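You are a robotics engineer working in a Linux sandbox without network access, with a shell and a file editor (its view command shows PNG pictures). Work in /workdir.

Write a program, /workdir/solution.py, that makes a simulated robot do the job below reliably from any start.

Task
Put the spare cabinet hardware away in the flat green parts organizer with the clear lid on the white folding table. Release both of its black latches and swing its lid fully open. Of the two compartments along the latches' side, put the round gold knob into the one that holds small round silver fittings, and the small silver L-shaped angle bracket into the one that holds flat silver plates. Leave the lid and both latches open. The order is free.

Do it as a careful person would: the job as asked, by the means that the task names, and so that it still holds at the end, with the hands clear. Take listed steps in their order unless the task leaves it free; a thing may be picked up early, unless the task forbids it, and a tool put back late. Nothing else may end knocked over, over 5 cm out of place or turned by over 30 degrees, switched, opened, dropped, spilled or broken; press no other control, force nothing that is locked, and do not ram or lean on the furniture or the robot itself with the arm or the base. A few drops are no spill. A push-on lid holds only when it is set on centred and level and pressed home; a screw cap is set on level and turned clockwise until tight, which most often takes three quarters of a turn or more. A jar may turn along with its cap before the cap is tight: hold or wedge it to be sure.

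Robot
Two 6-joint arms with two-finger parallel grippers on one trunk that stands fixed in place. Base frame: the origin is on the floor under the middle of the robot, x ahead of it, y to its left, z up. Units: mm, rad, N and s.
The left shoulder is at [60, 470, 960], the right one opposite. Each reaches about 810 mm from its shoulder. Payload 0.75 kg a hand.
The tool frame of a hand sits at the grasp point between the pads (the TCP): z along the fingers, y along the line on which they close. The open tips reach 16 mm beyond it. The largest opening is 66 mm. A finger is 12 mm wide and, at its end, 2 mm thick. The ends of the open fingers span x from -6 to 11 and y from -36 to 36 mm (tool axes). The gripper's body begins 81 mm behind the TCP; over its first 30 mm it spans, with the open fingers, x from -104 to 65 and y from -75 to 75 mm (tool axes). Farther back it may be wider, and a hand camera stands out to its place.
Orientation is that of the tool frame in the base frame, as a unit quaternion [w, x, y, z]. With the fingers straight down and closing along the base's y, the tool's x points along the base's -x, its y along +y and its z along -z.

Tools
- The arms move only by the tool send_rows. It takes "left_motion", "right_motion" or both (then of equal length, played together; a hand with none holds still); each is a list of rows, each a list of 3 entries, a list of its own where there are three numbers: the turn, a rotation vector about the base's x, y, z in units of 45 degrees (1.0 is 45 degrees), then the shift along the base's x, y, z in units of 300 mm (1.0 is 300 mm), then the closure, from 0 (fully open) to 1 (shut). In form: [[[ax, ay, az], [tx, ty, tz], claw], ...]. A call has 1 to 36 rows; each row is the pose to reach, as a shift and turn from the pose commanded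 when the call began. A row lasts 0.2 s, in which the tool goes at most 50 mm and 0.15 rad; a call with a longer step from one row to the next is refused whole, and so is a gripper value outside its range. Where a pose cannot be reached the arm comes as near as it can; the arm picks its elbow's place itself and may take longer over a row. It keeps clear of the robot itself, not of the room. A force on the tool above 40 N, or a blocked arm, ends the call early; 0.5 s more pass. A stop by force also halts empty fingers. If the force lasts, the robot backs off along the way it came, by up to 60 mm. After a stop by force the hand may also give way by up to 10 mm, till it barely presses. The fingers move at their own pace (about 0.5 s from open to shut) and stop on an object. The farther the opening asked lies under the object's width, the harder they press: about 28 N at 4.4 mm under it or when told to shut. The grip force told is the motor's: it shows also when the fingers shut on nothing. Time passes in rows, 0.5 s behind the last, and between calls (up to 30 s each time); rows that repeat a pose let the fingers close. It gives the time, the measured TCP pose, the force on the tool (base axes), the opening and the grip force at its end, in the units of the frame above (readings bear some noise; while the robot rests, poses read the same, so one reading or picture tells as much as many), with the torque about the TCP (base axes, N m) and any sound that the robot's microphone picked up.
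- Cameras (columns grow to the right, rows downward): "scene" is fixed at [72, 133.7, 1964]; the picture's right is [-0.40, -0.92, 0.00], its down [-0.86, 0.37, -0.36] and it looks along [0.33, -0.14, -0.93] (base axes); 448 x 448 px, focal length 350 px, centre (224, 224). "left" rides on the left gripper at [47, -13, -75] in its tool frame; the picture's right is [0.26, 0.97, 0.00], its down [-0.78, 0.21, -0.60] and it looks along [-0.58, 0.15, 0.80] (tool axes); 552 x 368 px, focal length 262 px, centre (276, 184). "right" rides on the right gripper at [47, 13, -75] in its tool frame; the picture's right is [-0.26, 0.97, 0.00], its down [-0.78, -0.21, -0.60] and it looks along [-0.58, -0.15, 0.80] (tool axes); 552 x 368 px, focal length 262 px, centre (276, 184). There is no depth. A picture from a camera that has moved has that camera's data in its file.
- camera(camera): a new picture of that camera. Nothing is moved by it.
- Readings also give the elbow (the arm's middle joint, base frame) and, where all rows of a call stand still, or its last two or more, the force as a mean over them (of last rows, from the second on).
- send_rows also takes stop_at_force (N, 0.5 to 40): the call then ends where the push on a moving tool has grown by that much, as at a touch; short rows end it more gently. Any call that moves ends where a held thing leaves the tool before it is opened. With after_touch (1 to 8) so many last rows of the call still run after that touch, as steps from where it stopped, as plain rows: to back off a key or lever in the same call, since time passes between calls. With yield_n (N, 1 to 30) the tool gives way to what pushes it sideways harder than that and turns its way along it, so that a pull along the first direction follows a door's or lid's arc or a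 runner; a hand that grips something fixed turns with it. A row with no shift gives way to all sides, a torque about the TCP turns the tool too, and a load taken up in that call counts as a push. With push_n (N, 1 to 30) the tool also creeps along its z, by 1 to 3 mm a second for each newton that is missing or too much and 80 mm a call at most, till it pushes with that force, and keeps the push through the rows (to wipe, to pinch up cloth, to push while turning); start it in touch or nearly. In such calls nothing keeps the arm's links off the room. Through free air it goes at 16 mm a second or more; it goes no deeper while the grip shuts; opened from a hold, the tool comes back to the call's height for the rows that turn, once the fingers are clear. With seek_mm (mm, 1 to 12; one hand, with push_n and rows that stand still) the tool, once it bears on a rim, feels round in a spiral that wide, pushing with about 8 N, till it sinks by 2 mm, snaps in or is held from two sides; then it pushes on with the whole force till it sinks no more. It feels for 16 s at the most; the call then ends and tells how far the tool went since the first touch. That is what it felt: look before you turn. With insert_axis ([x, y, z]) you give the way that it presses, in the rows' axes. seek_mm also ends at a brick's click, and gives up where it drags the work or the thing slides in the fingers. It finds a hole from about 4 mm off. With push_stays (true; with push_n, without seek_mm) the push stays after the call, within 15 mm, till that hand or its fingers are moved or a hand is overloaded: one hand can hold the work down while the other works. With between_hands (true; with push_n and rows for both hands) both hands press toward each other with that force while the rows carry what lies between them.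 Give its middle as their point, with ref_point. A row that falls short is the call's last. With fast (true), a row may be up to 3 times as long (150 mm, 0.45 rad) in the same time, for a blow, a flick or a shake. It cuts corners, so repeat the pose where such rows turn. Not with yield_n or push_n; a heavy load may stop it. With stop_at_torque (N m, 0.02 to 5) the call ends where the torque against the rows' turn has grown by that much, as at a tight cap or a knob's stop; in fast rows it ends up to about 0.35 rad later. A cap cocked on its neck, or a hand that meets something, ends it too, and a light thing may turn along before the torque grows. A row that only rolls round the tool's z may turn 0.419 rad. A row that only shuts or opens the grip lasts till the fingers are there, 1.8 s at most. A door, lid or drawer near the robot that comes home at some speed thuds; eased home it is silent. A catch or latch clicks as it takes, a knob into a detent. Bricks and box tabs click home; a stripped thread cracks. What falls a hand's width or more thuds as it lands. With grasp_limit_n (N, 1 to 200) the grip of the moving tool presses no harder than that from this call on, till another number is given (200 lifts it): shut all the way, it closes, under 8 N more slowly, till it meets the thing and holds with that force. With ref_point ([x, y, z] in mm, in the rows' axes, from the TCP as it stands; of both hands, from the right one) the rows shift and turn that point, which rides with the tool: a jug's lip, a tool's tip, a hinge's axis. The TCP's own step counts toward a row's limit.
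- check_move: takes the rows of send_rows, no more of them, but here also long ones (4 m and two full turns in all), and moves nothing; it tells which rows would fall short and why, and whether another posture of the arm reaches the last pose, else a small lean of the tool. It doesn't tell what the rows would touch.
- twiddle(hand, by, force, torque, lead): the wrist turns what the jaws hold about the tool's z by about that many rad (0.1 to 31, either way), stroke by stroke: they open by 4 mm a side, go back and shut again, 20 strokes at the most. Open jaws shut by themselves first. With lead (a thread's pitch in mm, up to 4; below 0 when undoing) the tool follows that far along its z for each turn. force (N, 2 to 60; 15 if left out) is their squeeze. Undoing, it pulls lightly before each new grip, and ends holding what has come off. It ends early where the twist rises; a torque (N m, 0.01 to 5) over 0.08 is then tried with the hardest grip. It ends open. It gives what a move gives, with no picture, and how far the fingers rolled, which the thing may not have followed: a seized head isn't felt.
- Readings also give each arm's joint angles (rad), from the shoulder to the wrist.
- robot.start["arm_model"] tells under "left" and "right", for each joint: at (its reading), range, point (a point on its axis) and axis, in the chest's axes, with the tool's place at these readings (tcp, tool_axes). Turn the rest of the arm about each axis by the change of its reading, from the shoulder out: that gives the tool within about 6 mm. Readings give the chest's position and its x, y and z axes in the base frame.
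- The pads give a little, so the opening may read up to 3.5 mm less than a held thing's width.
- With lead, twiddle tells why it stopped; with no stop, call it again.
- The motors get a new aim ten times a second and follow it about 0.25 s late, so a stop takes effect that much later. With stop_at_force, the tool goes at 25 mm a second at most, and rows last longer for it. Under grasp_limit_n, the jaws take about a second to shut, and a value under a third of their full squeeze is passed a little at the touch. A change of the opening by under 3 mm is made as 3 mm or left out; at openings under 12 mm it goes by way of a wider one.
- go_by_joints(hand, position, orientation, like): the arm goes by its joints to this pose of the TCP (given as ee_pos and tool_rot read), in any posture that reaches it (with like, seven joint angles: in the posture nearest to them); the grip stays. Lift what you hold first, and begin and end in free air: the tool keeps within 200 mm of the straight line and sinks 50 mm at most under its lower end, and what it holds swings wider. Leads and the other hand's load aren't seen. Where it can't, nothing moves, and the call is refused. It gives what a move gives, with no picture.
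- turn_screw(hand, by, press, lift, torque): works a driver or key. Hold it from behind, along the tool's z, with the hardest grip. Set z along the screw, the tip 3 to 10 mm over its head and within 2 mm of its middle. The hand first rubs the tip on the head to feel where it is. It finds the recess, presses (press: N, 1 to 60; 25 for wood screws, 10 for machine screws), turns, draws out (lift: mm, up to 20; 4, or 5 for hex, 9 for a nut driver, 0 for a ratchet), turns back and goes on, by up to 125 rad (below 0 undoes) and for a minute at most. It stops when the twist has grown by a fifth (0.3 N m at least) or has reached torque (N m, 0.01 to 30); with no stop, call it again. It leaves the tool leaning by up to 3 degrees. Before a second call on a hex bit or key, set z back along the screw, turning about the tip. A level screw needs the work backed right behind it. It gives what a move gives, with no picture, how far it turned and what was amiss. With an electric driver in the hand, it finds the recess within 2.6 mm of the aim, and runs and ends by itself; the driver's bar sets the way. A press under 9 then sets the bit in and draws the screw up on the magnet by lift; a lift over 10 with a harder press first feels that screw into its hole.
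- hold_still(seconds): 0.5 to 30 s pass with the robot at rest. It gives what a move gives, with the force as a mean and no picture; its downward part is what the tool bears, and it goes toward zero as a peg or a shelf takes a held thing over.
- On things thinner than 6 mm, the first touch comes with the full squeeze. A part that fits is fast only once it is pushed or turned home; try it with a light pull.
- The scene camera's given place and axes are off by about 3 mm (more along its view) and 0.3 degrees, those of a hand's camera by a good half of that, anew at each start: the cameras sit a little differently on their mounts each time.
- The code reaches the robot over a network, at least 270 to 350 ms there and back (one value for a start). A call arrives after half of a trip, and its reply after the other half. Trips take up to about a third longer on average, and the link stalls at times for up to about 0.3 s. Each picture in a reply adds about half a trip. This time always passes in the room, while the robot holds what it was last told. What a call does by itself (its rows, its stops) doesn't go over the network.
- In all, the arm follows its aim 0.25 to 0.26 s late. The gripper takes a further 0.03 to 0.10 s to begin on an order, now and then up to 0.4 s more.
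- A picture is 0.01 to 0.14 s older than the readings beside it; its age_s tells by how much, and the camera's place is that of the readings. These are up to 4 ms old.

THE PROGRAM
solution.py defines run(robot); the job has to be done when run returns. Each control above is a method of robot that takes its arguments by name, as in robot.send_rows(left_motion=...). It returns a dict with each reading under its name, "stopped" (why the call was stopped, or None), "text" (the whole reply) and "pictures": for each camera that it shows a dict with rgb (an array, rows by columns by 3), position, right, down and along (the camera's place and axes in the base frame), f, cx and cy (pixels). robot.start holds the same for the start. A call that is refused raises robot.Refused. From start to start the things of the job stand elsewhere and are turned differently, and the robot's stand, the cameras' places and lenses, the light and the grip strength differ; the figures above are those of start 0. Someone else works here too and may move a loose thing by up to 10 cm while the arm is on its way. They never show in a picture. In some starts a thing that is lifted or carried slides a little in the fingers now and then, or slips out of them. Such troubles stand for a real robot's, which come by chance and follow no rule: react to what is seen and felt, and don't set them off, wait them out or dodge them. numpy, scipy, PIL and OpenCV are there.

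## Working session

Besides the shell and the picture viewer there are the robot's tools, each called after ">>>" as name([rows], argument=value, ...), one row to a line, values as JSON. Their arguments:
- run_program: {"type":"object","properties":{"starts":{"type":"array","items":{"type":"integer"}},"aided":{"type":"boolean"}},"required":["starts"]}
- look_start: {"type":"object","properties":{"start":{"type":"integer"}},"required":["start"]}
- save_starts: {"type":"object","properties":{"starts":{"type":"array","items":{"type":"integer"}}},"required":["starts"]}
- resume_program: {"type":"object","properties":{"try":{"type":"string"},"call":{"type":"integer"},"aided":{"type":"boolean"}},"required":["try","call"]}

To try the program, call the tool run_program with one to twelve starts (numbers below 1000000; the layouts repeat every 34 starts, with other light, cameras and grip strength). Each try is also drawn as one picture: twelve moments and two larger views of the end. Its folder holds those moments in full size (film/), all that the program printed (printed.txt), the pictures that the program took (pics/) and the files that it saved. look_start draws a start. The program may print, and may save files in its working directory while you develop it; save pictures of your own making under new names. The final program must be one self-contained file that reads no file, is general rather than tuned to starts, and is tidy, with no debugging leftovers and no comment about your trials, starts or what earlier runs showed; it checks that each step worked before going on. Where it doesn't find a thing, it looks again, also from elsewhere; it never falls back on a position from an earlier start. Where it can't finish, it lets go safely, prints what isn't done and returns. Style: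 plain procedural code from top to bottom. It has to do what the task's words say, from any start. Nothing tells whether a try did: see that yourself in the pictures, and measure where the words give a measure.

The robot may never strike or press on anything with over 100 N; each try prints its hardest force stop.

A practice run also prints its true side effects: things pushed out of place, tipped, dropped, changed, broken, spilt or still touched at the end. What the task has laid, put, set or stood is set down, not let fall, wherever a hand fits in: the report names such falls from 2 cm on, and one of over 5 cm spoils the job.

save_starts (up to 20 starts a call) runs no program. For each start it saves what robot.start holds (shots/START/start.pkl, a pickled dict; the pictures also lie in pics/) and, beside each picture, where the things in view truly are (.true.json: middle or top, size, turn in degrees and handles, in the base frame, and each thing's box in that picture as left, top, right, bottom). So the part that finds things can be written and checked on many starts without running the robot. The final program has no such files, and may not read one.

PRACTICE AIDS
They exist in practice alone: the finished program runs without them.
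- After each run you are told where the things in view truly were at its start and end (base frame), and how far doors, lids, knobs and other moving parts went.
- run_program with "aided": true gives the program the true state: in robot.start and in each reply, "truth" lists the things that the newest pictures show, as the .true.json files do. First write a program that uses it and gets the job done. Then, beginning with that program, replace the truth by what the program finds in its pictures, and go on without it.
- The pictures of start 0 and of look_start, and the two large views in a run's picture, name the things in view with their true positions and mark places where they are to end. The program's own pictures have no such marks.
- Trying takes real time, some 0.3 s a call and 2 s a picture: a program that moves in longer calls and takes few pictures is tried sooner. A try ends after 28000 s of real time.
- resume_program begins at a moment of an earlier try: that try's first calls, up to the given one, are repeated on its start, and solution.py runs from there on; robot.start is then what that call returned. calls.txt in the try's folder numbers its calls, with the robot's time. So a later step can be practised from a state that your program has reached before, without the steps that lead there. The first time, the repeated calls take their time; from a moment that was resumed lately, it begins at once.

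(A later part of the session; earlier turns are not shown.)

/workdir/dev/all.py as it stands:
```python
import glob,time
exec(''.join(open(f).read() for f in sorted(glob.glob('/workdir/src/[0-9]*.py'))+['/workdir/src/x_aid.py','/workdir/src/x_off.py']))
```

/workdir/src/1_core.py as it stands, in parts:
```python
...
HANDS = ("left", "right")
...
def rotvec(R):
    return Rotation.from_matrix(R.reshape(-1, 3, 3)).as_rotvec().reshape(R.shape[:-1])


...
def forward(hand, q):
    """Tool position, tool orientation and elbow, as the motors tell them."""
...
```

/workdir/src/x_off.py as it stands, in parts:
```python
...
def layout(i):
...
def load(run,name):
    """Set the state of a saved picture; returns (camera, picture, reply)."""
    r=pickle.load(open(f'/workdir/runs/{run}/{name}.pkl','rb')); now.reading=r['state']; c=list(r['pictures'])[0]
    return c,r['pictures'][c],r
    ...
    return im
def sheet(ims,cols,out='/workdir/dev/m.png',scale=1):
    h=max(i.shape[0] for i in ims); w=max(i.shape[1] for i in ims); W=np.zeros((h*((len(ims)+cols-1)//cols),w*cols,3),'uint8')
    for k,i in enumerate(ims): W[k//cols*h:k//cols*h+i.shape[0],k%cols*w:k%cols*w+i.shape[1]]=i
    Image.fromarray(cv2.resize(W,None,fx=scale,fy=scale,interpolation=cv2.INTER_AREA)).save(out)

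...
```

```bash
cd /workdir; cat > dev/t5.py <<'E'
exec(open('/workdir/dev/all.py').read())
layout(25); log=pickle.load(open('runs/016_start25/log.pkl','rb')); np.set_printoptions(precision=2)
def jac(h,q):
    p,R,_=forward(h,q); P,Rs,_=forward(h,q+1e-5*np.eye(6))
    return np.concatenate([rotvec(Rs@R.T),(P-p)/1000],1).T/1e-5
D=np.array([a-q for h,t,a,q,w in log]); T=np.array([-jac(h,q).T@w for h,t,a,q,w in log])
import matplotlib; matplotlib.use('Agg'); import matplotlib.pyplot as plt
E
python - <<'E'
s=open('/workdir/dev/t5.py').read().replace("import matplotlib; matplotlib.use('Agg'); import matplotlib.pyplot as plt","")
exec(s)
for (h,t,a,q,w),d,tt in zip(log,D,T): print(h[0],t,(d*1000).round(0),tt)
for h in HANDS:
    m=np.array([l[0]==h for l in log])
    for j in range(6):
        c=np.polyfit(D[m,j],T[m,j],1); print(h,j,c,np.std(T[m,j]-np.polyval(c,D[m,j])).round(3))
E
```

```text
l free [ 11. -35.   4. -21.  -1.  13.] [-1.6   0.83  5.64  0.46  4.78  0.01]
l free [  8. -40.   3. -20. -11.  16.] [-1.29 -1.74  0.83 -0.28  1.32 -0.  ]
l free [ 10. -41.   5. -22. -12.  18.] [-0.75 -3.41 -1.64 -0.55  0.3  -0.01]
l free [  8. -35.  11. -24.  -2.  18.] [-1.88  1.12  6.19  0.33  5.19  0.01]
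l free [  9. -43.   7. -24. -19.  21.] [-0.88 -4.33 -3.2  -1.09 -0.88 -0.07]
l free [ 13.  -5.   1. -18. -10.  17.] [ 1.21 -2.67 -5.71 -0.23 -3.43  0.04]
l free [  5. -29.  26. -30. -21.  20.] [-1.3   1.23  4.25  0.11  2.86 -0.08]
l free [ 13. -10.  20. -25. -19.  23.] [ 1.4  -2.19 -5.45 -0.46 -3.51  0.01]
l free [ 10. -12.  31. -22. -17.  20.] [0.29 1.41 0.82 0.21 0.14 0.  ]
l free [ 14. -54.  36. -25. -29.  25.] [-0.62 -1.01  2.21  0.2   2.16  0.03]
l free [  4. -10.  11. -25.  -9.  17.] [ 1.01 -2.57 -6.58 -1.05 -4.44 -0.02]
l free [ 10. -10.  11. -18. -13.  18.] [ 1.57 -2.8  -6.8  -0.5  -4.6   0.06]
l push [  5. -20.  38. -27. -37.  30.] [-0.41  3.72  3.84  0.34  1.67 -0.08]
l push [  3.  -5.  45. -16. -29.  26.] [-1.38 10.13  9.76  1.1   4.31 -0.05]
l push [  3.  14.  46. -14. -16.  26.] [-1.35 12.89 12.32  1.44  5.32 -0.07]
r free [-10. -38.  24.  10.  -7. -12.] [ 0.7   0.47  4.31 -0.4   3.39 -0.08]
r free [  1. -39.  25.   3. -18.   2.] [ 1.31  1.15  4.8  -0.28  3.15  0.06]
r free [-2. -4.  2.  3. -1. -2.] [-0.76 -1.41 -4.48  0.36 -2.82  0.1 ]
r free [ -2. -25.  25.  -1. -10.  -9.] [ 0.62  1.52  3.29 -0.35  2.12  0.01]
r free [ -6. -31.   3.  10.  -9.   4.] [-0.06 -1.93 -1.27  0.32 -0.19 -0.05]
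r free [-1. -3. 11.  3. -4. -8.] [ 0.35  1.94  2.06 -0.32  0.29 -0.  ]
r free [ -0. -39.  12.   3.  -7.  -3.] [ 0.43 -2.96 -2.08  0.6   0.2   0.04]
r free [-11. -28.   8.  14.  -9.  -8.] [-0.14 -1.11 -0.1   0.06  0.34 -0.06]
r free [  0. -32.   7.   5.  -3.  -9.] [ 0.46 -2.68 -2.07  0.76  0.02 -0.1 ]
r free [-8. -7. 18.  8. -7.  2.] [-0.34  2.11  2.12 -0.62  0.35  0.07]
r free [  4. -22.  14.   2.  -6.  -7.] [ 1.11  1.02  3.67 -0.12  2.43  0.02]
r free [ -6. -35.   8.  12.  -5.  -7.] [ 0.03 -2.27 -1.37  0.43  0.38 -0.02]
r push [ -3.  -5.  11.   4. -11.   0.] [ 0.15  2.99  2.45 -0.03 -0.02 -0.04]
r push [ -3.  23.  20.   5. -21.   0.] [ 0.05 11.49  8.86 -0.12  0.1   0.  ]
left 0 [113.    -1.36] 1.073
left 1 [144.06   3.94] 3.998
left 2 [236.74  -3.56] 4.491
left 3 [74.17  1.64] 0.609
left 4 [-21.51   0.39] 3.374
left 5 [-4.99  0.09] 0.039
right 0 [66.05  0.5 ] 0.46
right 1 [155.58   3.92] 2.183
right 2 [363.11  -3.43] 2.027
right 3 [12.51 -0.05] 0.395
right 4 [-108.22   -0.2 ] 1.435
right 5 [5.63 0.02] 0.05
```

```bash
cd /workdir; ls runs/015_start25/pics | grep png | tr '\n' ' '; cat > dev/pm.py <<'E'
import sys,glob,numpy as np,cv2
from PIL import Image
# pm.py cols scale run:idx,idx ...
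ims=[]
for a in sys.argv[3:]:
    run,idx=a.split(':'); fs=sorted(glob.glob(f'/workdir/runs/{run}/pics/*.png'))
    for i in idx.split(','):
        f=fs[int(i)] if i[0] in '+-' else [x for x in fs if x.split('/')[-1].startswith('%03d'%int(i))][0]
        im=np.array(Image.open(f).convert('RGB')); cv2.putText(im,run[9:]+' '+f.split('/')[-1][:-4],(5,im.shape[0]-8),0,.6,(255,255,0),2); ims.append(im)
cols=int(sys.argv[1]); s=float(sys.argv[2]); h=max(i.shape[0] for i in ims); w=max(i.shape[1] for i in ims); W=np.zeros((h*((len(ims)+cols-1)//cols),w*cols,3),'uint8')
for k,i in enumerate(ims): W[k//cols*h:k//cols*h+i.shape[0],k%cols*w:k%cols*w+i.shape[1]]=i
Image.fromarray(cv2.resize(W,None,fx=s,fy=s,interpolation=cv2.INTER_AREA)).save('/workdir/dev/m.png')
E
python dev/pm.py 3 0.9 015_start25:+4,+9,-1 015_start7:+4,+9 015_start9:+4
```

```text
000_left.png 000_right.png 000_scene.png 004_right.png 006_right.png 007_right.png 015_right.png 017_right.png 020_right.png 024_right.png 025_right.png 029_right.png 033_right.png 034_right.png 036_right.png 037_right.png 045_right.png 047_right.png 050_right.png 054_right.png 055_right.png 062_right.png 065_right.png 066_right.png 
```

View /workdir/dev/m.png

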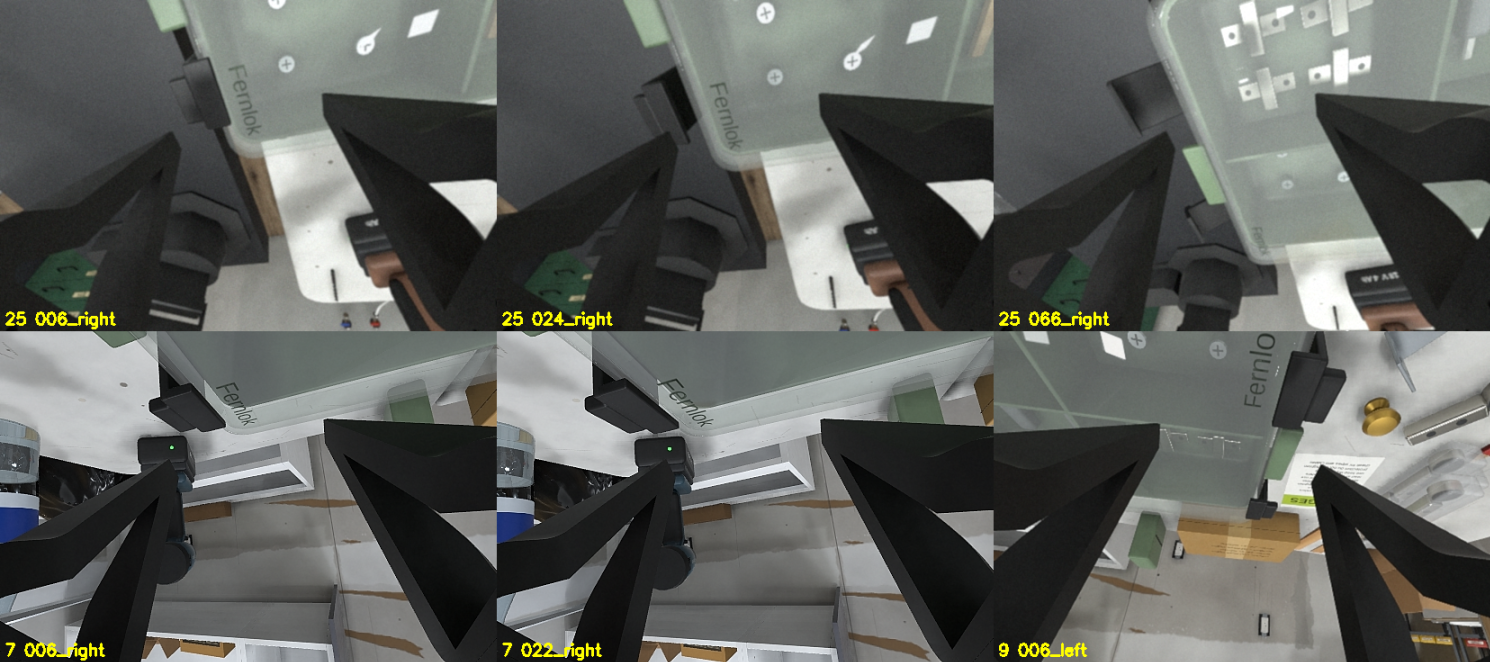

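```bash
cd /workdir; cat mk; wc -l src/*.py; cat src/1_core.py
```

```text
#!/bin/bash
cd /workdir; cat src/[0-9]*.py src/x_aid.py dev/$1.py > solution.py; python -c "import ast;ast.parse(open('/workdir/solution.py').read())"
  304 src/1_core.py
  297 src/2_see.py
   93 src/3_plan.py
   38 src/4_act.py
  101 src/5_look.py
   80 src/6_latch.py
   42 src/x_aid.py
   32 src/x_off.py
  987 total
"""Open the parts organizer and put the knob and the angle bracket away in it.

Lengths are in mm. The organizer's frame has its origin on the floor under the
middle of the shut lid, u pointing out of the latches' side, and v = Z x u.
"""
from types import SimpleNamespace

import cv2
import numpy as np
from scipy.spatial.transform import Rotation

X, Y, Z = np.eye(3)
HANDS = ("left", "right")
OTHER = {"left": "right", "right": "left"}
TABLE = 880.0
now = SimpleNamespace()


class Trouble(Exception):
    """A step could not be done."""


# ---------------------------------------------------------------- geometry

def unit(v):
    v = np.asarray(v, float)
    return v / np.linalg.norm(v, axis=-1, keepdims=True)


def norm(v):
    return np.linalg.norm(v, axis=-1)


def turn(axis, angle):
    """Rotation matrices about unit axes; both arguments broadcast."""
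    vec = np.asarray(axis, float) * np.asarray(angle, float)[..., None]
    return Rotation.from_rotvec(vec.reshape(-1, 3)).as_matrix().reshape(vec.shape + (3,))


def rotvec(R):
    return Rotation.from_matrix(R.reshape(-1, 3, 3)).as_rotvec().reshape(R.shape[:-1])


def apply(R, v):
    return np.einsum("...ij,...j->...i", R, v)


def inverse(R):
    return np.swapaxes(R, -1, -2)


def grid(*values):
    """Every combination of the values, as one flat array for each argument."""
    return [g.ravel() for g in np.meshgrid(*values, indexing="ij")]


def attitudes(most, step, rolls):
    """Tool orientations that lean up to `most` degrees from straight down."""
    found = []
    for tilt in np.radians(np.arange(0, most + 1, step)):
        count = max(1, int(2 * np.pi * np.sin(tilt) / np.radians(step)))
        heading, roll = grid(np.arange(count) * 2 * np.pi / count, np.arange(rolls) * 2 * np.pi / rolls)
        found.append(turn(apply(turn(Z, heading), X), tilt) @ turn(Z, roll) @ turn(Y, np.pi))
    return np.concatenate(found)


def tilt_of(R):
    return np.degrees(np.arccos(np.clip(-R[..., 2, 2], -1, 1)))


def box(origin, axes, low, high):
    low, high = np.array(low, float), np.array(high, float)
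    return origin + axes @ (low + high) / 2, axes, (high - low) / 2


def box_gap(points, boxes):
    """Signed distance from the points to the nearest box."""
    gap = np.full(points.shape[:-1], 1e3)
    for centre, axes, half in boxes:
        out = np.abs((points - centre) @ axes) - half
        gap = np.minimum(gap, norm(np.maximum(out, 0)) + np.minimum(out.max(-1), 0))
    return gap


# ---------------------------------------------------------------- the arms

SHOULDER = {"left": np.array([60.0, 470, 960]), "right": np.array([60.0, -470, 960])}
JOINT_SIGN = {"left": np.array([-1, 1, 1, -1, 1, -1]), "right": np.ones(6)}
JOINT_LOW = np.array([-2.9, -1.7, 0.42, -2.9, 0.2, -2.95])
JOINT_HIGH = np.array([2.9, 1.17, 2.9, 2.9, 2.15, 2.95])
UPPER_ARM, CRANK, FOREARM, HAND = np.hypot(300, 60), np.arctan2(60, 300), 300.0, 200.0
# A joint comes to rest SAG beyond its command, less PLAY in the way it last moved.
SAG = np.array([2, 13, 9, -4, -2, 3]) * 1e-3
PLAY = np.array([4, 18, 15, 4, 8, 6]) * 1e-3
# Spheres (x, y, z, radius) that fill one shut finger, and the rest of the hand.
FINGER = np.array([
    [2.5, 1, 11, 4], [-1, 3, 1, 5], [6, 3, 1, 5], [-3, 5, -10, 6.5], [8, 5, -10, 6.5],
    [-5, 7.5, -20, 8], [11, 7.5, -20, 8], [-6, 10, -33, 11], [14, 10, -33, 11],
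    [-6, 12.5, -48, 13], [17, 12.5, -48, 13], [-1, 13, -68, 13], [13, 13, -68, 13]])
PALM = np.array(
    [[x, y, -89, 13] for x in (-9, 22) for y in range(-64, 65, 16)]
    + [[x, y, -122, 24] for x in (-88, -66, -42) for y in (-6, 6)]
    + [[-4, -12, -118, 28], [-4, 12, -118, 28], [35, 0, -100, 20], [48, 13, -76, 20],
       [0, 0, -155, 36], [0, 0, -180, 36], [0, 0, -205, 38]], float)
FINGERS = 2 * len(FINGER)
TIP = np.array([2.5, 0, 15])


def forward(hand, q):
    """Tool position, tool orientation and elbow, as the motors tell them."""
    q = np.asarray(q, float)
    waist = turn(Z, q[..., 0])
    elbow = SHOULDER[hand] + UPPER_ARM * (waist @ turn(Y, q[..., 1] + CRANK))[..., 2]
    fore = waist @ turn(Y, q[..., 1] + q[..., 2] - np.pi / 2)
    R = fore @ turn(X, q[..., 3]) @ turn(Y, q[..., 4]) @ turn(X, q[..., 5]) @ turn(Y, np.pi / 2)
    return elbow + FOREARM * fore[..., 0] + HAND * R[..., 2], R, elbow


def true_pose(hand, q):
    """Tool pose corrected by what the hand's camera has shown of the arm's error."""
    p, R, _ = forward(hand, q + now.bias[hand])
    return p + now.offset[hand], R


def solve(hand, p, R):
    """Joint angles that put the tool at true poses; NaN where there are none."""
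    w = p - now.offset[hand] - HAND * R[..., 2] - SHOULDER[hand]
    cosine = (norm(w) ** 2 - UPPER_ARM ** 2 - FOREARM ** 2) / (2 * UPPER_ARM * FOREARM)
    bend = np.arccos(np.clip(cosine, -1, 1))
    waist = np.arctan2(w[..., 1], w[..., 0])
    lift = (np.arctan2(norm(w[..., :2]), w[..., 2])
            - np.arctan2(FOREARM * np.sin(bend), UPPER_ARM + FOREARM * np.cos(bend)))
    M = inverse(turn(Z, waist) @ turn(Y, lift + bend - np.pi / 2)) @ R @ turn(Y, -np.pi / 2)
    q = np.stack([waist, lift - CRANK, bend + CRANK, np.arctan2(M[..., 1, 0], -M[..., 2, 0]),
                  np.arccos(np.clip(M[..., 0, 0], -1, 1)), np.arctan2(M[..., 0, 1], M[..., 0, 2])], -1)
    q -= now.bias[hand]
    return np.where(within_limits(q)[..., None], q, np.nan)


def within_limits(q):
    return np.all((q > JOINT_LOW) & (q < JOINT_HIGH), -1)


def continuous(q):
    """Whether paths of joint angles (..., step, joint) are complete and have no jumps."""
    return np.all(np.abs(np.diff(q, axis=-2)) < 0.9, (-1, -2))


def joints(hand):
    return np.delete(np.array(now.reading[hand + "_joint angles"]), 2) * JOINT_SIGN[hand]


def pose(hand):
    return true_pose(hand, joints(hand))


def width(hand):
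    return now.reading[hand + "_width"]


def hand_spheres(hand, opening):
    finger = FINGER + [0, opening / 2, 0, 0]
    palm = PALM * [1, 1 if hand == "right" else -1, 1, 1]
    return np.concatenate([finger, finger * [1, -1, 1, 1], palm])


def body(hand, q, opening):
    """Centres and radii of spheres that fill the hand and the arm."""
    p, R = true_pose(hand, q)
    elbow, wrist = forward(hand, q)[2][..., None, :], (p - HAND * R[..., 2])[..., None, :]
    own, along = hand_spheres(hand, opening), np.linspace(0, 1, 8)[1:, None]
    centres = [p[..., None, :] + own[:, :3] @ inverse(R), wrist + along * (elbow - wrist),
               elbow + along[:5] * (SHOULDER[hand] - elbow)]
    return np.concatenate(centres, -2), np.concatenate([own[:, 3], np.full(12, 36.0)])


def room_gap(hand, q, opening, boxes, first=0):
    """Clearance between boxes and the arm, from its sphere number `first` on."""
    centres, radii = body(hand, q, opening)
    return (box_gap(centres[..., first:, :], boxes) - radii[first:]).min(-1)


def arm_gap(hand, q, opening, other):
    """Clearance between the arm and the spheres of the other one."""
    centres, radii = body(hand, q, opening)
    square = (centres ** 2).sum(-1)[..., None] + (other[0] ** 2).sum(-1) - 2 * centres @ other[0].T
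    return (np.sqrt(np.maximum(square, 0)) - radii[:, None] - other[1]).min((-1, -2))


def other_arm(hand):
    return body(OTHER[hand], joints(OTHER[hand]), width(OTHER[hand]))


# ---------------------------------------------------------------- moving

def send(hand, path, claw=None, **options):
    """Command the joint angles of `path`, in as many rows as they need."""
    claw = now.claw[hand] if claw is None else claw
    now.claw[hand] = claw
    steps, last = [], now.aim[hand]
    for q in path:
        p, R, _ = forward(hand, np.linspace(last, q, 9))
        size = max(norm(np.diff(p, axis=0)).max() / 46, norm(rotvec(R[1:] @ inverse(R[:-1]))).max() / 0.14)
        steps += list(np.linspace(last, q, int(8 * size) + 2)[1:])
        last = q
    for i in range(0, len(steps), 36):
        p0, R0, _ = forward(hand, now.aim[hand])
        p, R, _ = forward(hand, steps[i:i + 36])
        rows = [[(a / (np.pi / 4)).tolist(), (b / 300).tolist(), float(claw)]
                for a, b in zip(rotvec(R @ R0.T), p - p0)]
        now.reading = now.robot.send_rows(**{hand + "_motion": rows}, **options)
        now.aim[hand] = steps[i:i + 36][-1]
        if now.reading["stopped"] or "push_n" in options:
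            now.adrift[hand] = True
        if now.reading["stopped"]:
            now.aim[hand] = joints(hand) - SAG
            return False
    return True


def follow(hand, path, claw=None, **options):
    """Move through joint angles, leading each joint by its play."""
    last = joints(hand)
    lead, led = now.aim[hand] - last, []
    for q in path:
        moves = np.abs(q - last) > 0.002
        lead = np.where(moves, np.sign(q - last) * PLAY - SAG, lead)
        last = np.where(moves, q, last)
        led.append(q + lead)
    return send(hand, led, claw, **options)


def settle(hand, q, tolerance=1.5):
    """Take out what is left between the joints and their goal."""
    for _ in range(2):
        if norm(forward(hand, q)[0] - forward(hand, joints(hand))[0]) < tolerance:
            break
        error, lead = q - joints(hand), now.aim[hand] - joints(hand) + SAG
        taut = np.sign(error) * lead > 0.4 * PLAY
        step = np.where(taut, error, error + np.sign(error) * 0.8 * PLAY - lead)
        send(hand, [now.aim[hand] + np.where(np.abs(error) < 0.0015, 0, step)])


def anchor(hand):
    """In free air, make the command known again after a stop or a push has shifted it."""
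    if now.adrift[hand]:
        q = np.clip(joints(hand) - SAG, JOINT_LOW, JOINT_HIGH)
        p, R, _ = forward(hand, q)
        now.reading = now.robot.go_by_joints(
            hand=hand, position=p.tolist(), orientation=np.roll(Rotation.from_matrix(R).as_quat(), 1).tolist(),
            like=np.insert(q * JOINT_SIGN[hand], 2, 0).tolist())
        now.aim[hand], now.adrift[hand] = q, False


def straight(hand, p, R=None, step=25.0):
    """Joint angles along a straight line from where the tool is, as far as they exist."""
    p0, R0 = pose(hand)
    vec = np.zeros(3) if R is None else rotvec(R @ R0.T)
    count = int(max(norm(p - p0) / step, norm(vec) / 0.1)) + 1
    share = np.linspace(0, 1, count + 1)[1:]
    path = solve(hand, p0 + share[:, None] * (p - p0), turn(vec, share) @ R0)
    return path[np.isfinite(path[:, 0])]


def path_gap(hand, a, b, opening, boxes, count):
    """Least clearance on straight moves of the joints from a to b."""
    q = np.moveaxis(np.linspace(*np.broadcast_arrays(a, b), count), 0, -2)
    return np.minimum(room_gap(hand, q, opening, boxes), arm_gap(hand, q, opening, other_arm(hand)) - 15).min(-1)


def path_cost(hand, a, b, loaded):
    q = np.moveaxis(np.linspace(*np.broadcast_arrays(a, b), 6), 0, -2)
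    p, R = true_pose(hand, q)
    risk = loaded * (np.maximum(p[..., 2] - 1020, 0) / 40 + np.maximum(now.edge - p[..., 0], 0) / 10)
    return (norm(np.diff(p, axis=-2)) * (1 + risk[..., 1:])).sum(-1) + 120 * norm(b - a)


def route(hand, goal, opening, boxes, loaded=False):
    """Joint angles of a short way to the goal that keeps clear of the boxes and the other arm."""
    start, random = joints(hand), np.random.default_rng(0)
    ends = path_gap(hand, np.array([start, goal]), np.array([start, goal]), opening, boxes, 1)
    need_a, need_b = np.minimum(ends - 4, 22)
    if path_gap(hand, start, goal, opening, boxes, 40) > min(need_a, need_b):
        return [goal]
    for spread in (0.6, 1.2, 2.0):
        via = start + np.clip(random.uniform(-0.3, 1.3, (400, 1)), 0, 1) * (goal - start)
        via += random.normal(size=(400, 6)) * random.uniform(0.1, spread, (400, 1)) * [.3, .4, .4, .3, .4, .3]
        via = via[within_limits(via)]
        via = via[path_gap(hand, via, via, opening, boxes, 1) > 25][:120]
        if not len(via):
            continue
        first = via[path_gap(hand, start, via, opening, boxes, 14) > need_a]
        second = via[path_gap(hand, via, goal, opening, boxes, 14) > need_b]
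        if not len(first) or not len(second):
            continue
        i, j = grid(range(len(first)), range(len(second)))
        cost = (path_cost(hand, start, first, loaded)[i] + path_cost(hand, first[i], second[j], loaded)
                + path_cost(hand, second, goal, loaded)[j])
        for k in np.argsort(cost)[:150]:
            a, b = first[i[k]], second[j[k]]
            if (path_gap(hand, a, b, opening, boxes, 30) > 22 and path_gap(hand, start, a, opening, boxes, 40) > need_a
                    and path_gap(hand, b, goal, opening, boxes, 40) > need_b):
                return [a, b, goal]
    raise Trouble(f"the {hand} arm has no clear way")
```

```bash
cd /workdir; cat src/2_see.py
```

```text
# ---------------------------------------------------------------- pictures

def mount(hand):
    """Place and axes of a hand's camera in its tool frame."""
    picture = now.robot.start["pictures"][hand]
    p = np.array(now.robot.start[hand + "_ee_pos"])
    R = Rotation.from_quat(np.roll(now.robot.start[hand + "_tool_rot"], -1)).as_matrix()
    return R.T @ (picture["position"] - p), R.T @ camera_axes(picture)


def camera_axes(picture):
    return Rotation.from_matrix(np.column_stack([picture[k] for k in ("right", "down", "along")])).as_matrix()


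def view_of(camera, picture):
    """A picture with its camera, the pixels that no arm covers, and its tints against the white table."""
    arms = {hand: body(hand, joints(hand), width(hand)) for hand in HANDS}
    if camera == "scene":
        eye, axes = np.array(picture["position"]), camera_axes(picture)
    else:
        (p, R), (place, axes) = pose(camera), mount(camera)
        eye, axes = p + R @ place, R @ axes
        arms[camera] = arms[camera][0][:FINGERS], arms[camera][1][:FINGERS] - 8
    logs = np.log(picture["rgb"].astype(np.float32) + 20)
    view = SimpleNamespace(eye=eye, axes=axes, f=picture["f"], size=np.array(logs.shape[1::-1]),
                           centre=np.array([picture["cx"], picture["cy"]]) - 0.5)
    pixels = np.stack(np.meshgrid(*(np.arange(1.5, n, 4) for n in view.size)), -1)
    centres, radii = (np.concatenate(part) for part in zip(*arms.values()))
    along = rays(view, pixels) @ (centres - eye).T
    clear = ~np.any((norm(centres - eye) ** 2 - along ** 2 < (radii + 10) ** 2) & (along > 0), -1)
    view.clear = cv2.resize(clear.astype(np.float32), view.size.tolist())
    on_table = clear & np.all(np.abs(on_level(view, pixels, TABLE)[..., :2] - [480, 0]) < [200, 500], -1)
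    colours = sample(logs, pixels[on_table if on_table.sum() > 200 else clear])
    level, unclipped = np.percentile(colours.mean(-1), 85), colours[colours.max(-1) < np.log(270)]
    white = np.median(unclipped[unclipped.mean(-1) >= min(level - 0.17, np.percentile(unclipped.mean(-1), 95))], 0)
    logs -= white - white.mean() + level
    logs[picture["rgb"].min(-1) > 249] = 0
    view.light, view.warm = logs.mean(-1), logs[..., 0] - logs[..., 2]
    view.green = logs[..., 1] - (logs[..., 0] + logs[..., 2]) / 2
    return view


def look(camera):
    return view_of(camera, now.robot.camera(camera=camera)["pictures"][camera])


def project(view, points):
    local = (points - view.eye) @ view.axes
    return view.centre + view.f * local[..., :2] / np.maximum(local[..., 2:], 1)


def rays(view, pixels):
    flat = (np.asarray(pixels, float) - view.centre) / view.f
    return unit(np.concatenate([flat, np.ones_like(flat[..., :1])], -1) @ view.axes.T)


def on_level(view, pixels, z):
    ray = rays(view, pixels)
    return view.eye + ray * (z - view.eye[2]) / np.minimum(ray[..., 2:], -1e-3)


def sample(image, pixels):
    flat = np.clip(pixels.reshape(-1, 2), -5, 5000).astype(np.float32)
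    padded = np.resize(flat, (len(flat) // 1000 + 1, 1000, 2))
    values = cv2.remap(image, padded, None, cv2.INTER_LINEAR, borderMode=cv2.BORDER_REPLICATE)
    return values.reshape((-1,) + image.shape[2:])[:len(flat)].reshape(pixels.shape[:-1] + image.shape[2:])


def in_sight(view, points):
    """Whether points are in the picture and not behind an arm."""
    pixels = project(view, points)
    return np.all((pixels > 2) & (pixels < view.size - 3), -1) & (sample(view.clear, pixels) > 0.5)


def ray_depths(view, pixels, boxes):
    """How far the pixels' rays go to each of the boxes; inf where they miss."""
    ray, depths = rays(view, pixels), []
    for centre, axes, half in boxes:
        ends = (np.array([-half, half])[:, None] - (view.eye - centre) @ axes) / (ray @ axes + 1e-12)
        near, far = ends.min(0).max(-1), ends.max(0).min(-1)
        depths.append(np.where((near < far) & (far > 0), near, np.inf))
    return np.stack(depths, -1)


# ---------------------------------------------------------------- finding things by colour and shape

# For light, green and warm: the tint rises from nothing to full, stays, and falls off again.
TINTS = {
    "case": [(-1.1, -0.8, -0.3, -0.15), (0.008, 0.025, 0.09, 0.14), (-0.14, -0.08, 0.06, 0.12)],
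    "cup": [(-9, -8, -0.5, -0.3), (0.05, 0.1, 0.3, 0.4), (-0.25, -0.15, 0.15, 0.25)],
    "brown": [(-1.6, -1.2, -0.2, 0), (-0.16, -0.12, -0.035, -0.015), (0.1, 0.2, 0.5, 0.6)],
    "black": [(-9, -8, -0.8, -0.55), (-0.15, -0.08, 0.05, 0.1), (-0.3, -0.2, 0.1, 0.2)],
    "gold": [(-9, -8, 8, 9), (0.05, 0.1, 0.3, 0.4), (0.15, 0.4, 8, 9)],
    "steel": [(-1.2, -0.8, 8, 9), (-0.06, -0.03, 0.015, 0.03), (-0.3, -0.2, -0.06, -0.025)],
    "white": [(-0.45, -0.3, 8, 9), (-0.04, -0.025, 0.02, 0.03), (-0.07, -0.04, 0.08, 0.14)]}


def tint(view, name):
    """How much each pixel looks like the named colour, from 0 to 1."""
    channels = view.light, cv2.GaussianBlur(view.green, (0, 0), 0.9), cv2.GaussianBlur(view.warm, (0, 0), 0.9)
    return np.prod([np.interp(c, steps, [0, 1, 1, 0]) for c, steps in zip(channels, TINTS[name])], 0).astype(np.float32)


def block(low, high):
    return np.stack(grid(*zip(low, high)), -1).astype(float)


def drum(axis, middle, radius, half):
    """Corner points of a cylinder along a coordinate axis (0, 1 or 2)."""
    angle, end = grid(np.arange(12) * np.pi / 6, [-half, half])
    return np.roll(np.stack([end, radius * np.cos(angle), radius * np.sin(angle)], -1), axis, -1) + middle


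def placed(points, spot):
    """Points of a thing that stands on the table at spot (x, y, yaw)."""
    return points @ turn(Z, spot[2]).T + [spot[0], spot[1], TABLE]


def match(view, layers, shape, spot):
    """Area in square mm that speaks for the shape at the spot, less the area that speaks against it."""
    parts = [project(view, placed(points, spot)) for _, _, points in shape]
    low = np.maximum(np.floor(np.concatenate(parts).min(0)), 0).astype(int)
    high = np.minimum(np.ceil(np.concatenate(parts).max(0)) + 1, view.size).astype(int)
    if np.any(high <= low):
        return 0.0
    labels = np.zeros((high - low)[::-1], np.uint8)
    for k, pixels in enumerate(parts):
        cv2.fillConvexPoly(labels, cv2.convexHull(np.int32(8 * (pixels - low))), k + 1, shift=3)
    total = np.take_along_axis(layers[:, low[1]:high[1], low[0]:high[0]], labels[None], 0).sum()
    return total * (norm(placed(shape[-1][2], spot).mean(0) - view.eye) / view.f) ** 2


def locate(views, shape, allowed, turns=12, peaks=5):
    """Best spot for a shape, and its match.

    A shape lists convex parts (tint, weight, corners), painted in this order. The first one
    is a halo in which the thing's main tint counts against it.
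    """
    name, extent = shape[0][0], np.ptp(shape[0][2][:, :2], axis=0).min()
    spots, fields = [], []
    for view in views:
        tints = {part[0]: tint(view, part[0]) for part in shape}
        layers = [weight * (tints[part] - (0.35 if weight > 0 else 0)) for part, weight, _ in shape]
        fields.append(np.stack([0 * view.clear] + layers) * view.clear)
        x, y = np.meshgrid(np.arange(200, 720, 4.0), np.arange(-720, 720, 4.0))
        points = np.stack([x, y, 0 * x + TABLE + shape[-1][2][:, 2].mean()], -1)
        seen = sample(tints[name], project(view, points)) * in_sight(view, points) * allowed(points)
        heat = cv2.GaussianBlur(seen, (0, 0), extent / 24) - 0.7 * cv2.GaussianBlur(seen, (0, 0), extent / 8)
        for _ in range(peaks):
            here = points.reshape(-1, 3)[heat.argmax()]
            spots += [[here[0], here[1], 2 * np.pi * k / turns] for k in range(turns)]
            heat[norm(points - here) < extent / 2] = -1

    def value(spot):
        if not allowed(np.array([spot[0], spot[1], TABLE])):
            return -1e6
        return sum(match(view, layers, shape, spot) for view, layers in zip(views, fields))

    found = [(value(spot), spot) for spot in np.array(spots)]
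    for keep, scale in ((48, 1), (16, 0.5), (8, 0.25), (4, 0.1), (2, 0.04)):
        found = sorted(found, key=lambda pair: -pair[0])[:keep]
        steps = scale * np.vstack([np.eye(3), -np.eye(3)]) * [extent / 7, extent / 7, 0.3]
        for step in np.tile(steps, (3, 1)):
            found = [max(pair, (value(pair[1] + step), pair[1] + step), key=lambda pair: pair[0]) for pair in found]
    return max(found, key=lambda pair: pair[0])[::-1]


ORGANIZER = [("case", -0.7, block([-185, -145, 0], [185, 145, 95])), ("case", 1, block([-158, -118, 0], [158, 118, 95]))]
DRIVER = [("brown", -0.3, block([-75, -50, 185], [75, 50, 197])), ("black", 0.5, block([-50, -37, 0], [60, 37, 40])),
          ("brown", 0.5, block([-42, -30, 45], [52, 30, 56])), ("brown", 0, block([-25, -17, 56], [30, 17, 165])),
          ("black", 1, drum(0, [-56, 0, 191], 29, 8)), ("brown", -1, drum(0, [50, 0, 191], 28, 14)),
          ("brown", 1, drum(0, [-6, 0, 191], 31, 41))]
CUP = [("cup", -0.5, block([-70, -70, 0], [70, 70, 110])),
       ("cup", 1, np.concatenate([block([-42, -42, 0], [42, 42, 0]), block([-52, -52, 110], [52, 52, 110])]))]
KNOB = [("gold", -1, drum(2, [0, 0, 14], 32, 14)), ("gold", -0.2, drum(2, [0, 0, 14], 20, 14)),
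        ("gold", 1, drum(2, [0, 0, 3], 10, 3)), ("gold", 1, drum(2, [0, 0, 21], 15, 5))]
BRACKET = [("steel", -0.7, block([-32, -27, 0], [32, 27, 40])), ("steel", 1, block([-20, -15, 0], [20, 15, 2])),
           ("black", 4, drum(2, [10, -7, 2], 2.2, 0)), ("black", 4, drum(2, [10, 7, 2], 2.2, 0)),
           ("steel", 1, block([-20, -15, 0], [-18, 15, 40]))]


# ---------------------------------------------------------------- fitting the organizer to edges

BLACK, TAB, CASE, RIDGE = range(4)


def box_edges(shape, spacing, inset=0.0):
    """Points along the edges of a box, and the edges' directions."""
    centre, axes, half = shape
    points, ways = [], []
    for k in range(2 if inset else 3):
        reach = half[k] - max(inset, min(1.5, half[k]))
        along, a, b = grid(np.linspace(-reach, reach, int(2 * reach / spacing) + 1), [-1, 1], [-1, 1])
        local = np.roll(np.stack([along, a * half[(k + 1) % 3], b * half[(k + 2) % 3]], -1), k, -1)
        points.append(centre + local @ axes.T)
        ways.append(np.tile(axes[:, k], (len(along), 1)))
    return np.concatenate(points), np.concatenate(ways)


def outline(view, parts, ridges=()):
    """Visible points on the outlines of (kind, box) parts and on ridge lines, with outward image normals."""
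    found = [box_edges(shape, 7, 28) if kind == CASE else box_edges(shape, 3) for kind, shape in parts]
    found += [(np.linspace(a, b, 36), np.tile(unit(b - a), (36, 1))) for a, b in ridges]
    kinds = np.array([kind for kind, _ in parts] + [RIDGE] * len(ridges))
    kind = np.repeat(kinds, [len(points) for points, _ in found])
    points, ways = (np.concatenate(part) for part in zip(*found))
    pixels = project(view, points)
    normal = unit(project(view, points + ways) - pixels + 1e-9)[:, ::-1] * [1, -1]
    boxes = [shape for _, shape in parts]
    seen = []
    for sign in (-1, 1):
        depths = ray_depths(view, pixels + 0.5 * sign * normal, boxes)
        seen.append(np.where(np.isfinite(depths.min(-1)), kinds[depths.argmin(-1)], -1))
    inner, outer = seen[0] == kind, seen[1] == kind
    keep = ((inner != outer) | (kind == RIDGE)) & in_sight(view, points)
    keep &= ray_depths(view, pixels, boxes).min(-1) > norm(points - view.eye) - 3
    normal[outer] *= -1
    return SimpleNamespace(points=points[keep], normal=normal[keep], kind=kind[keep])


def contrast(view, marks, pixels, blur):
    """How well the picture shows each mark's edge at pixels (..., mark, 2); about 1 for a clear one."""
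    channels = {BLACK: -view.light / 0.35, TAB: view.green / 0.035, CASE: view.green / 0.025,
                RIDGE: (view.light + 3 * view.green) / 0.12}
    value = np.zeros(pixels.shape[:-1], np.float32)
    for kind in np.unique(marks.kind):
        image, mine = cv2.GaussianBlur(channels[kind], (0, 0), blur), marks.kind == kind
        here, step = pixels[..., mine, :], (0.6 + 1.3 * blur) * marks.normal[mine]
        if kind == RIDGE:
            step = step + 2 * view.f / norm(marks.points[mine] - view.eye)[:, None] * marks.normal[mine]
            value[..., mine] = sample(image, here) - np.maximum(sample(image, here - step), sample(image, here + step))
        else:
            value[..., mine] = sample(image, here - step) - sample(image, here + step)
    return value


def support(view, marks, points, blur=1.0):
    """Mean edge support for the marks when they lie at points (..., mark, 3)."""
    pixels = project(view, points)
    inside = np.all((pixels > 0) & (pixels < view.size - 1), -1)
    return (np.clip(contrast(view, marks, pixels, blur), -0.3, 1) * inside).sum(-1) / max(len(marks.kind), 10)


def moved(points, pivot, motion):
    """Points turned about the pivot by motion[:3] and shifted by motion[3:]; motions may be stacked."""
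    R = Rotation.from_rotvec(motion[..., :3]).as_matrix()
    return (points - pivot) @ inverse(R) + (pivot + motion[..., None, 3:])


def displaced(view, pivot, motion):
    """The view from which the model looks as it would after the motion."""
    R = Rotation.from_rotvec(motion[:3]).as_matrix()
    other = SimpleNamespace(**vars(view))
    other.eye, other.axes = pivot + R.T @ (view.eye - pivot - motion[3:]), R.T @ view.axes
    return other


def refine(view, model, pivot, motions, shares):
    """Pull the model onto the nearest edges. Returns the motions' shares and their edge support."""
    for span in (6.0, 3.5, 2.0, 2.0):
        marks = outline(displaced(view, pivot, shares @ motions), *model)
        if len(marks.kind) < 12:
            return shares, 0.0
        steps = np.arange(-span, span + 0.1, 0.25)
        start = project(view, moved(marks.points, pivot, shares @ motions))
        profile = contrast(view, marks, start + steps[:, None, None] * marks.normal, 0.9)
        best = (profile * np.exp(-0.5 * (steps[:, None] / (1.5 * span)) ** 2)).argmax(0)
        trust = np.clip(profile.max(0), 0, 1) ** 2 * (np.abs(steps[best]) < span - 0.1)
        goal = start + steps[best, None] * marks.normal
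        for _ in range(5):
            trial = shares @ motions + np.vstack([np.zeros(6), 1e-3 * motions])
            miss = ((project(view, moved(marks.points, pivot, trial)) - goal) * marks.normal).sum(-1)
            slope = (miss[1:] - miss[0]) / 1e-3
            weight = 0.3 * trust / (1 + (miss[0] / (0.3 * span)) ** 2) ** 2
            shares = shares - np.linalg.solve((slope * weight) @ slope.T + np.eye(len(shares)),
                                              (slope * weight) @ miss[0] + shares)
    return shares, support(view, marks, moved(marks.points, pivot, shares @ motions))


def align(view, model, pivot, motions):
    """Shares of some likely motions about the pivot that lay the model on the picture's edges."""
    marks, count = outline(view, *model), len(motions)
    if len(marks.kind) < 12:
        return np.zeros(count), 0.0
    every = len(marks.kind) // 150 + 1
    marks = SimpleNamespace(**{name: value[::every] for name, value in vars(marks).items()})
    random = np.random.default_rng(0)
    tries = random.normal(size=(6000, count)) * random.uniform(0.4, 1.5, (6000, 1))
    tries = tries @ motions @ np.linalg.pinv(motions)
    for blur, jitter in ((4.0, 0.25), (2.5, 0.12), (1.5, 0)):
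        value = support(view, marks, moved(marks.points, pivot, tries @ motions), blur) - 0.002 * norm(tries) ** 2
        tries = tries[np.argsort(-value)[:60]]
        if jitter:
            tries = np.concatenate([tries, np.repeat(tries, 40, 0) + jitter * random.normal(size=(2400, count))])
    return max((refine(view, model, pivot, motions, tries[k]) for k in (0, 3, 12)), key=lambda fit: fit[1])
```

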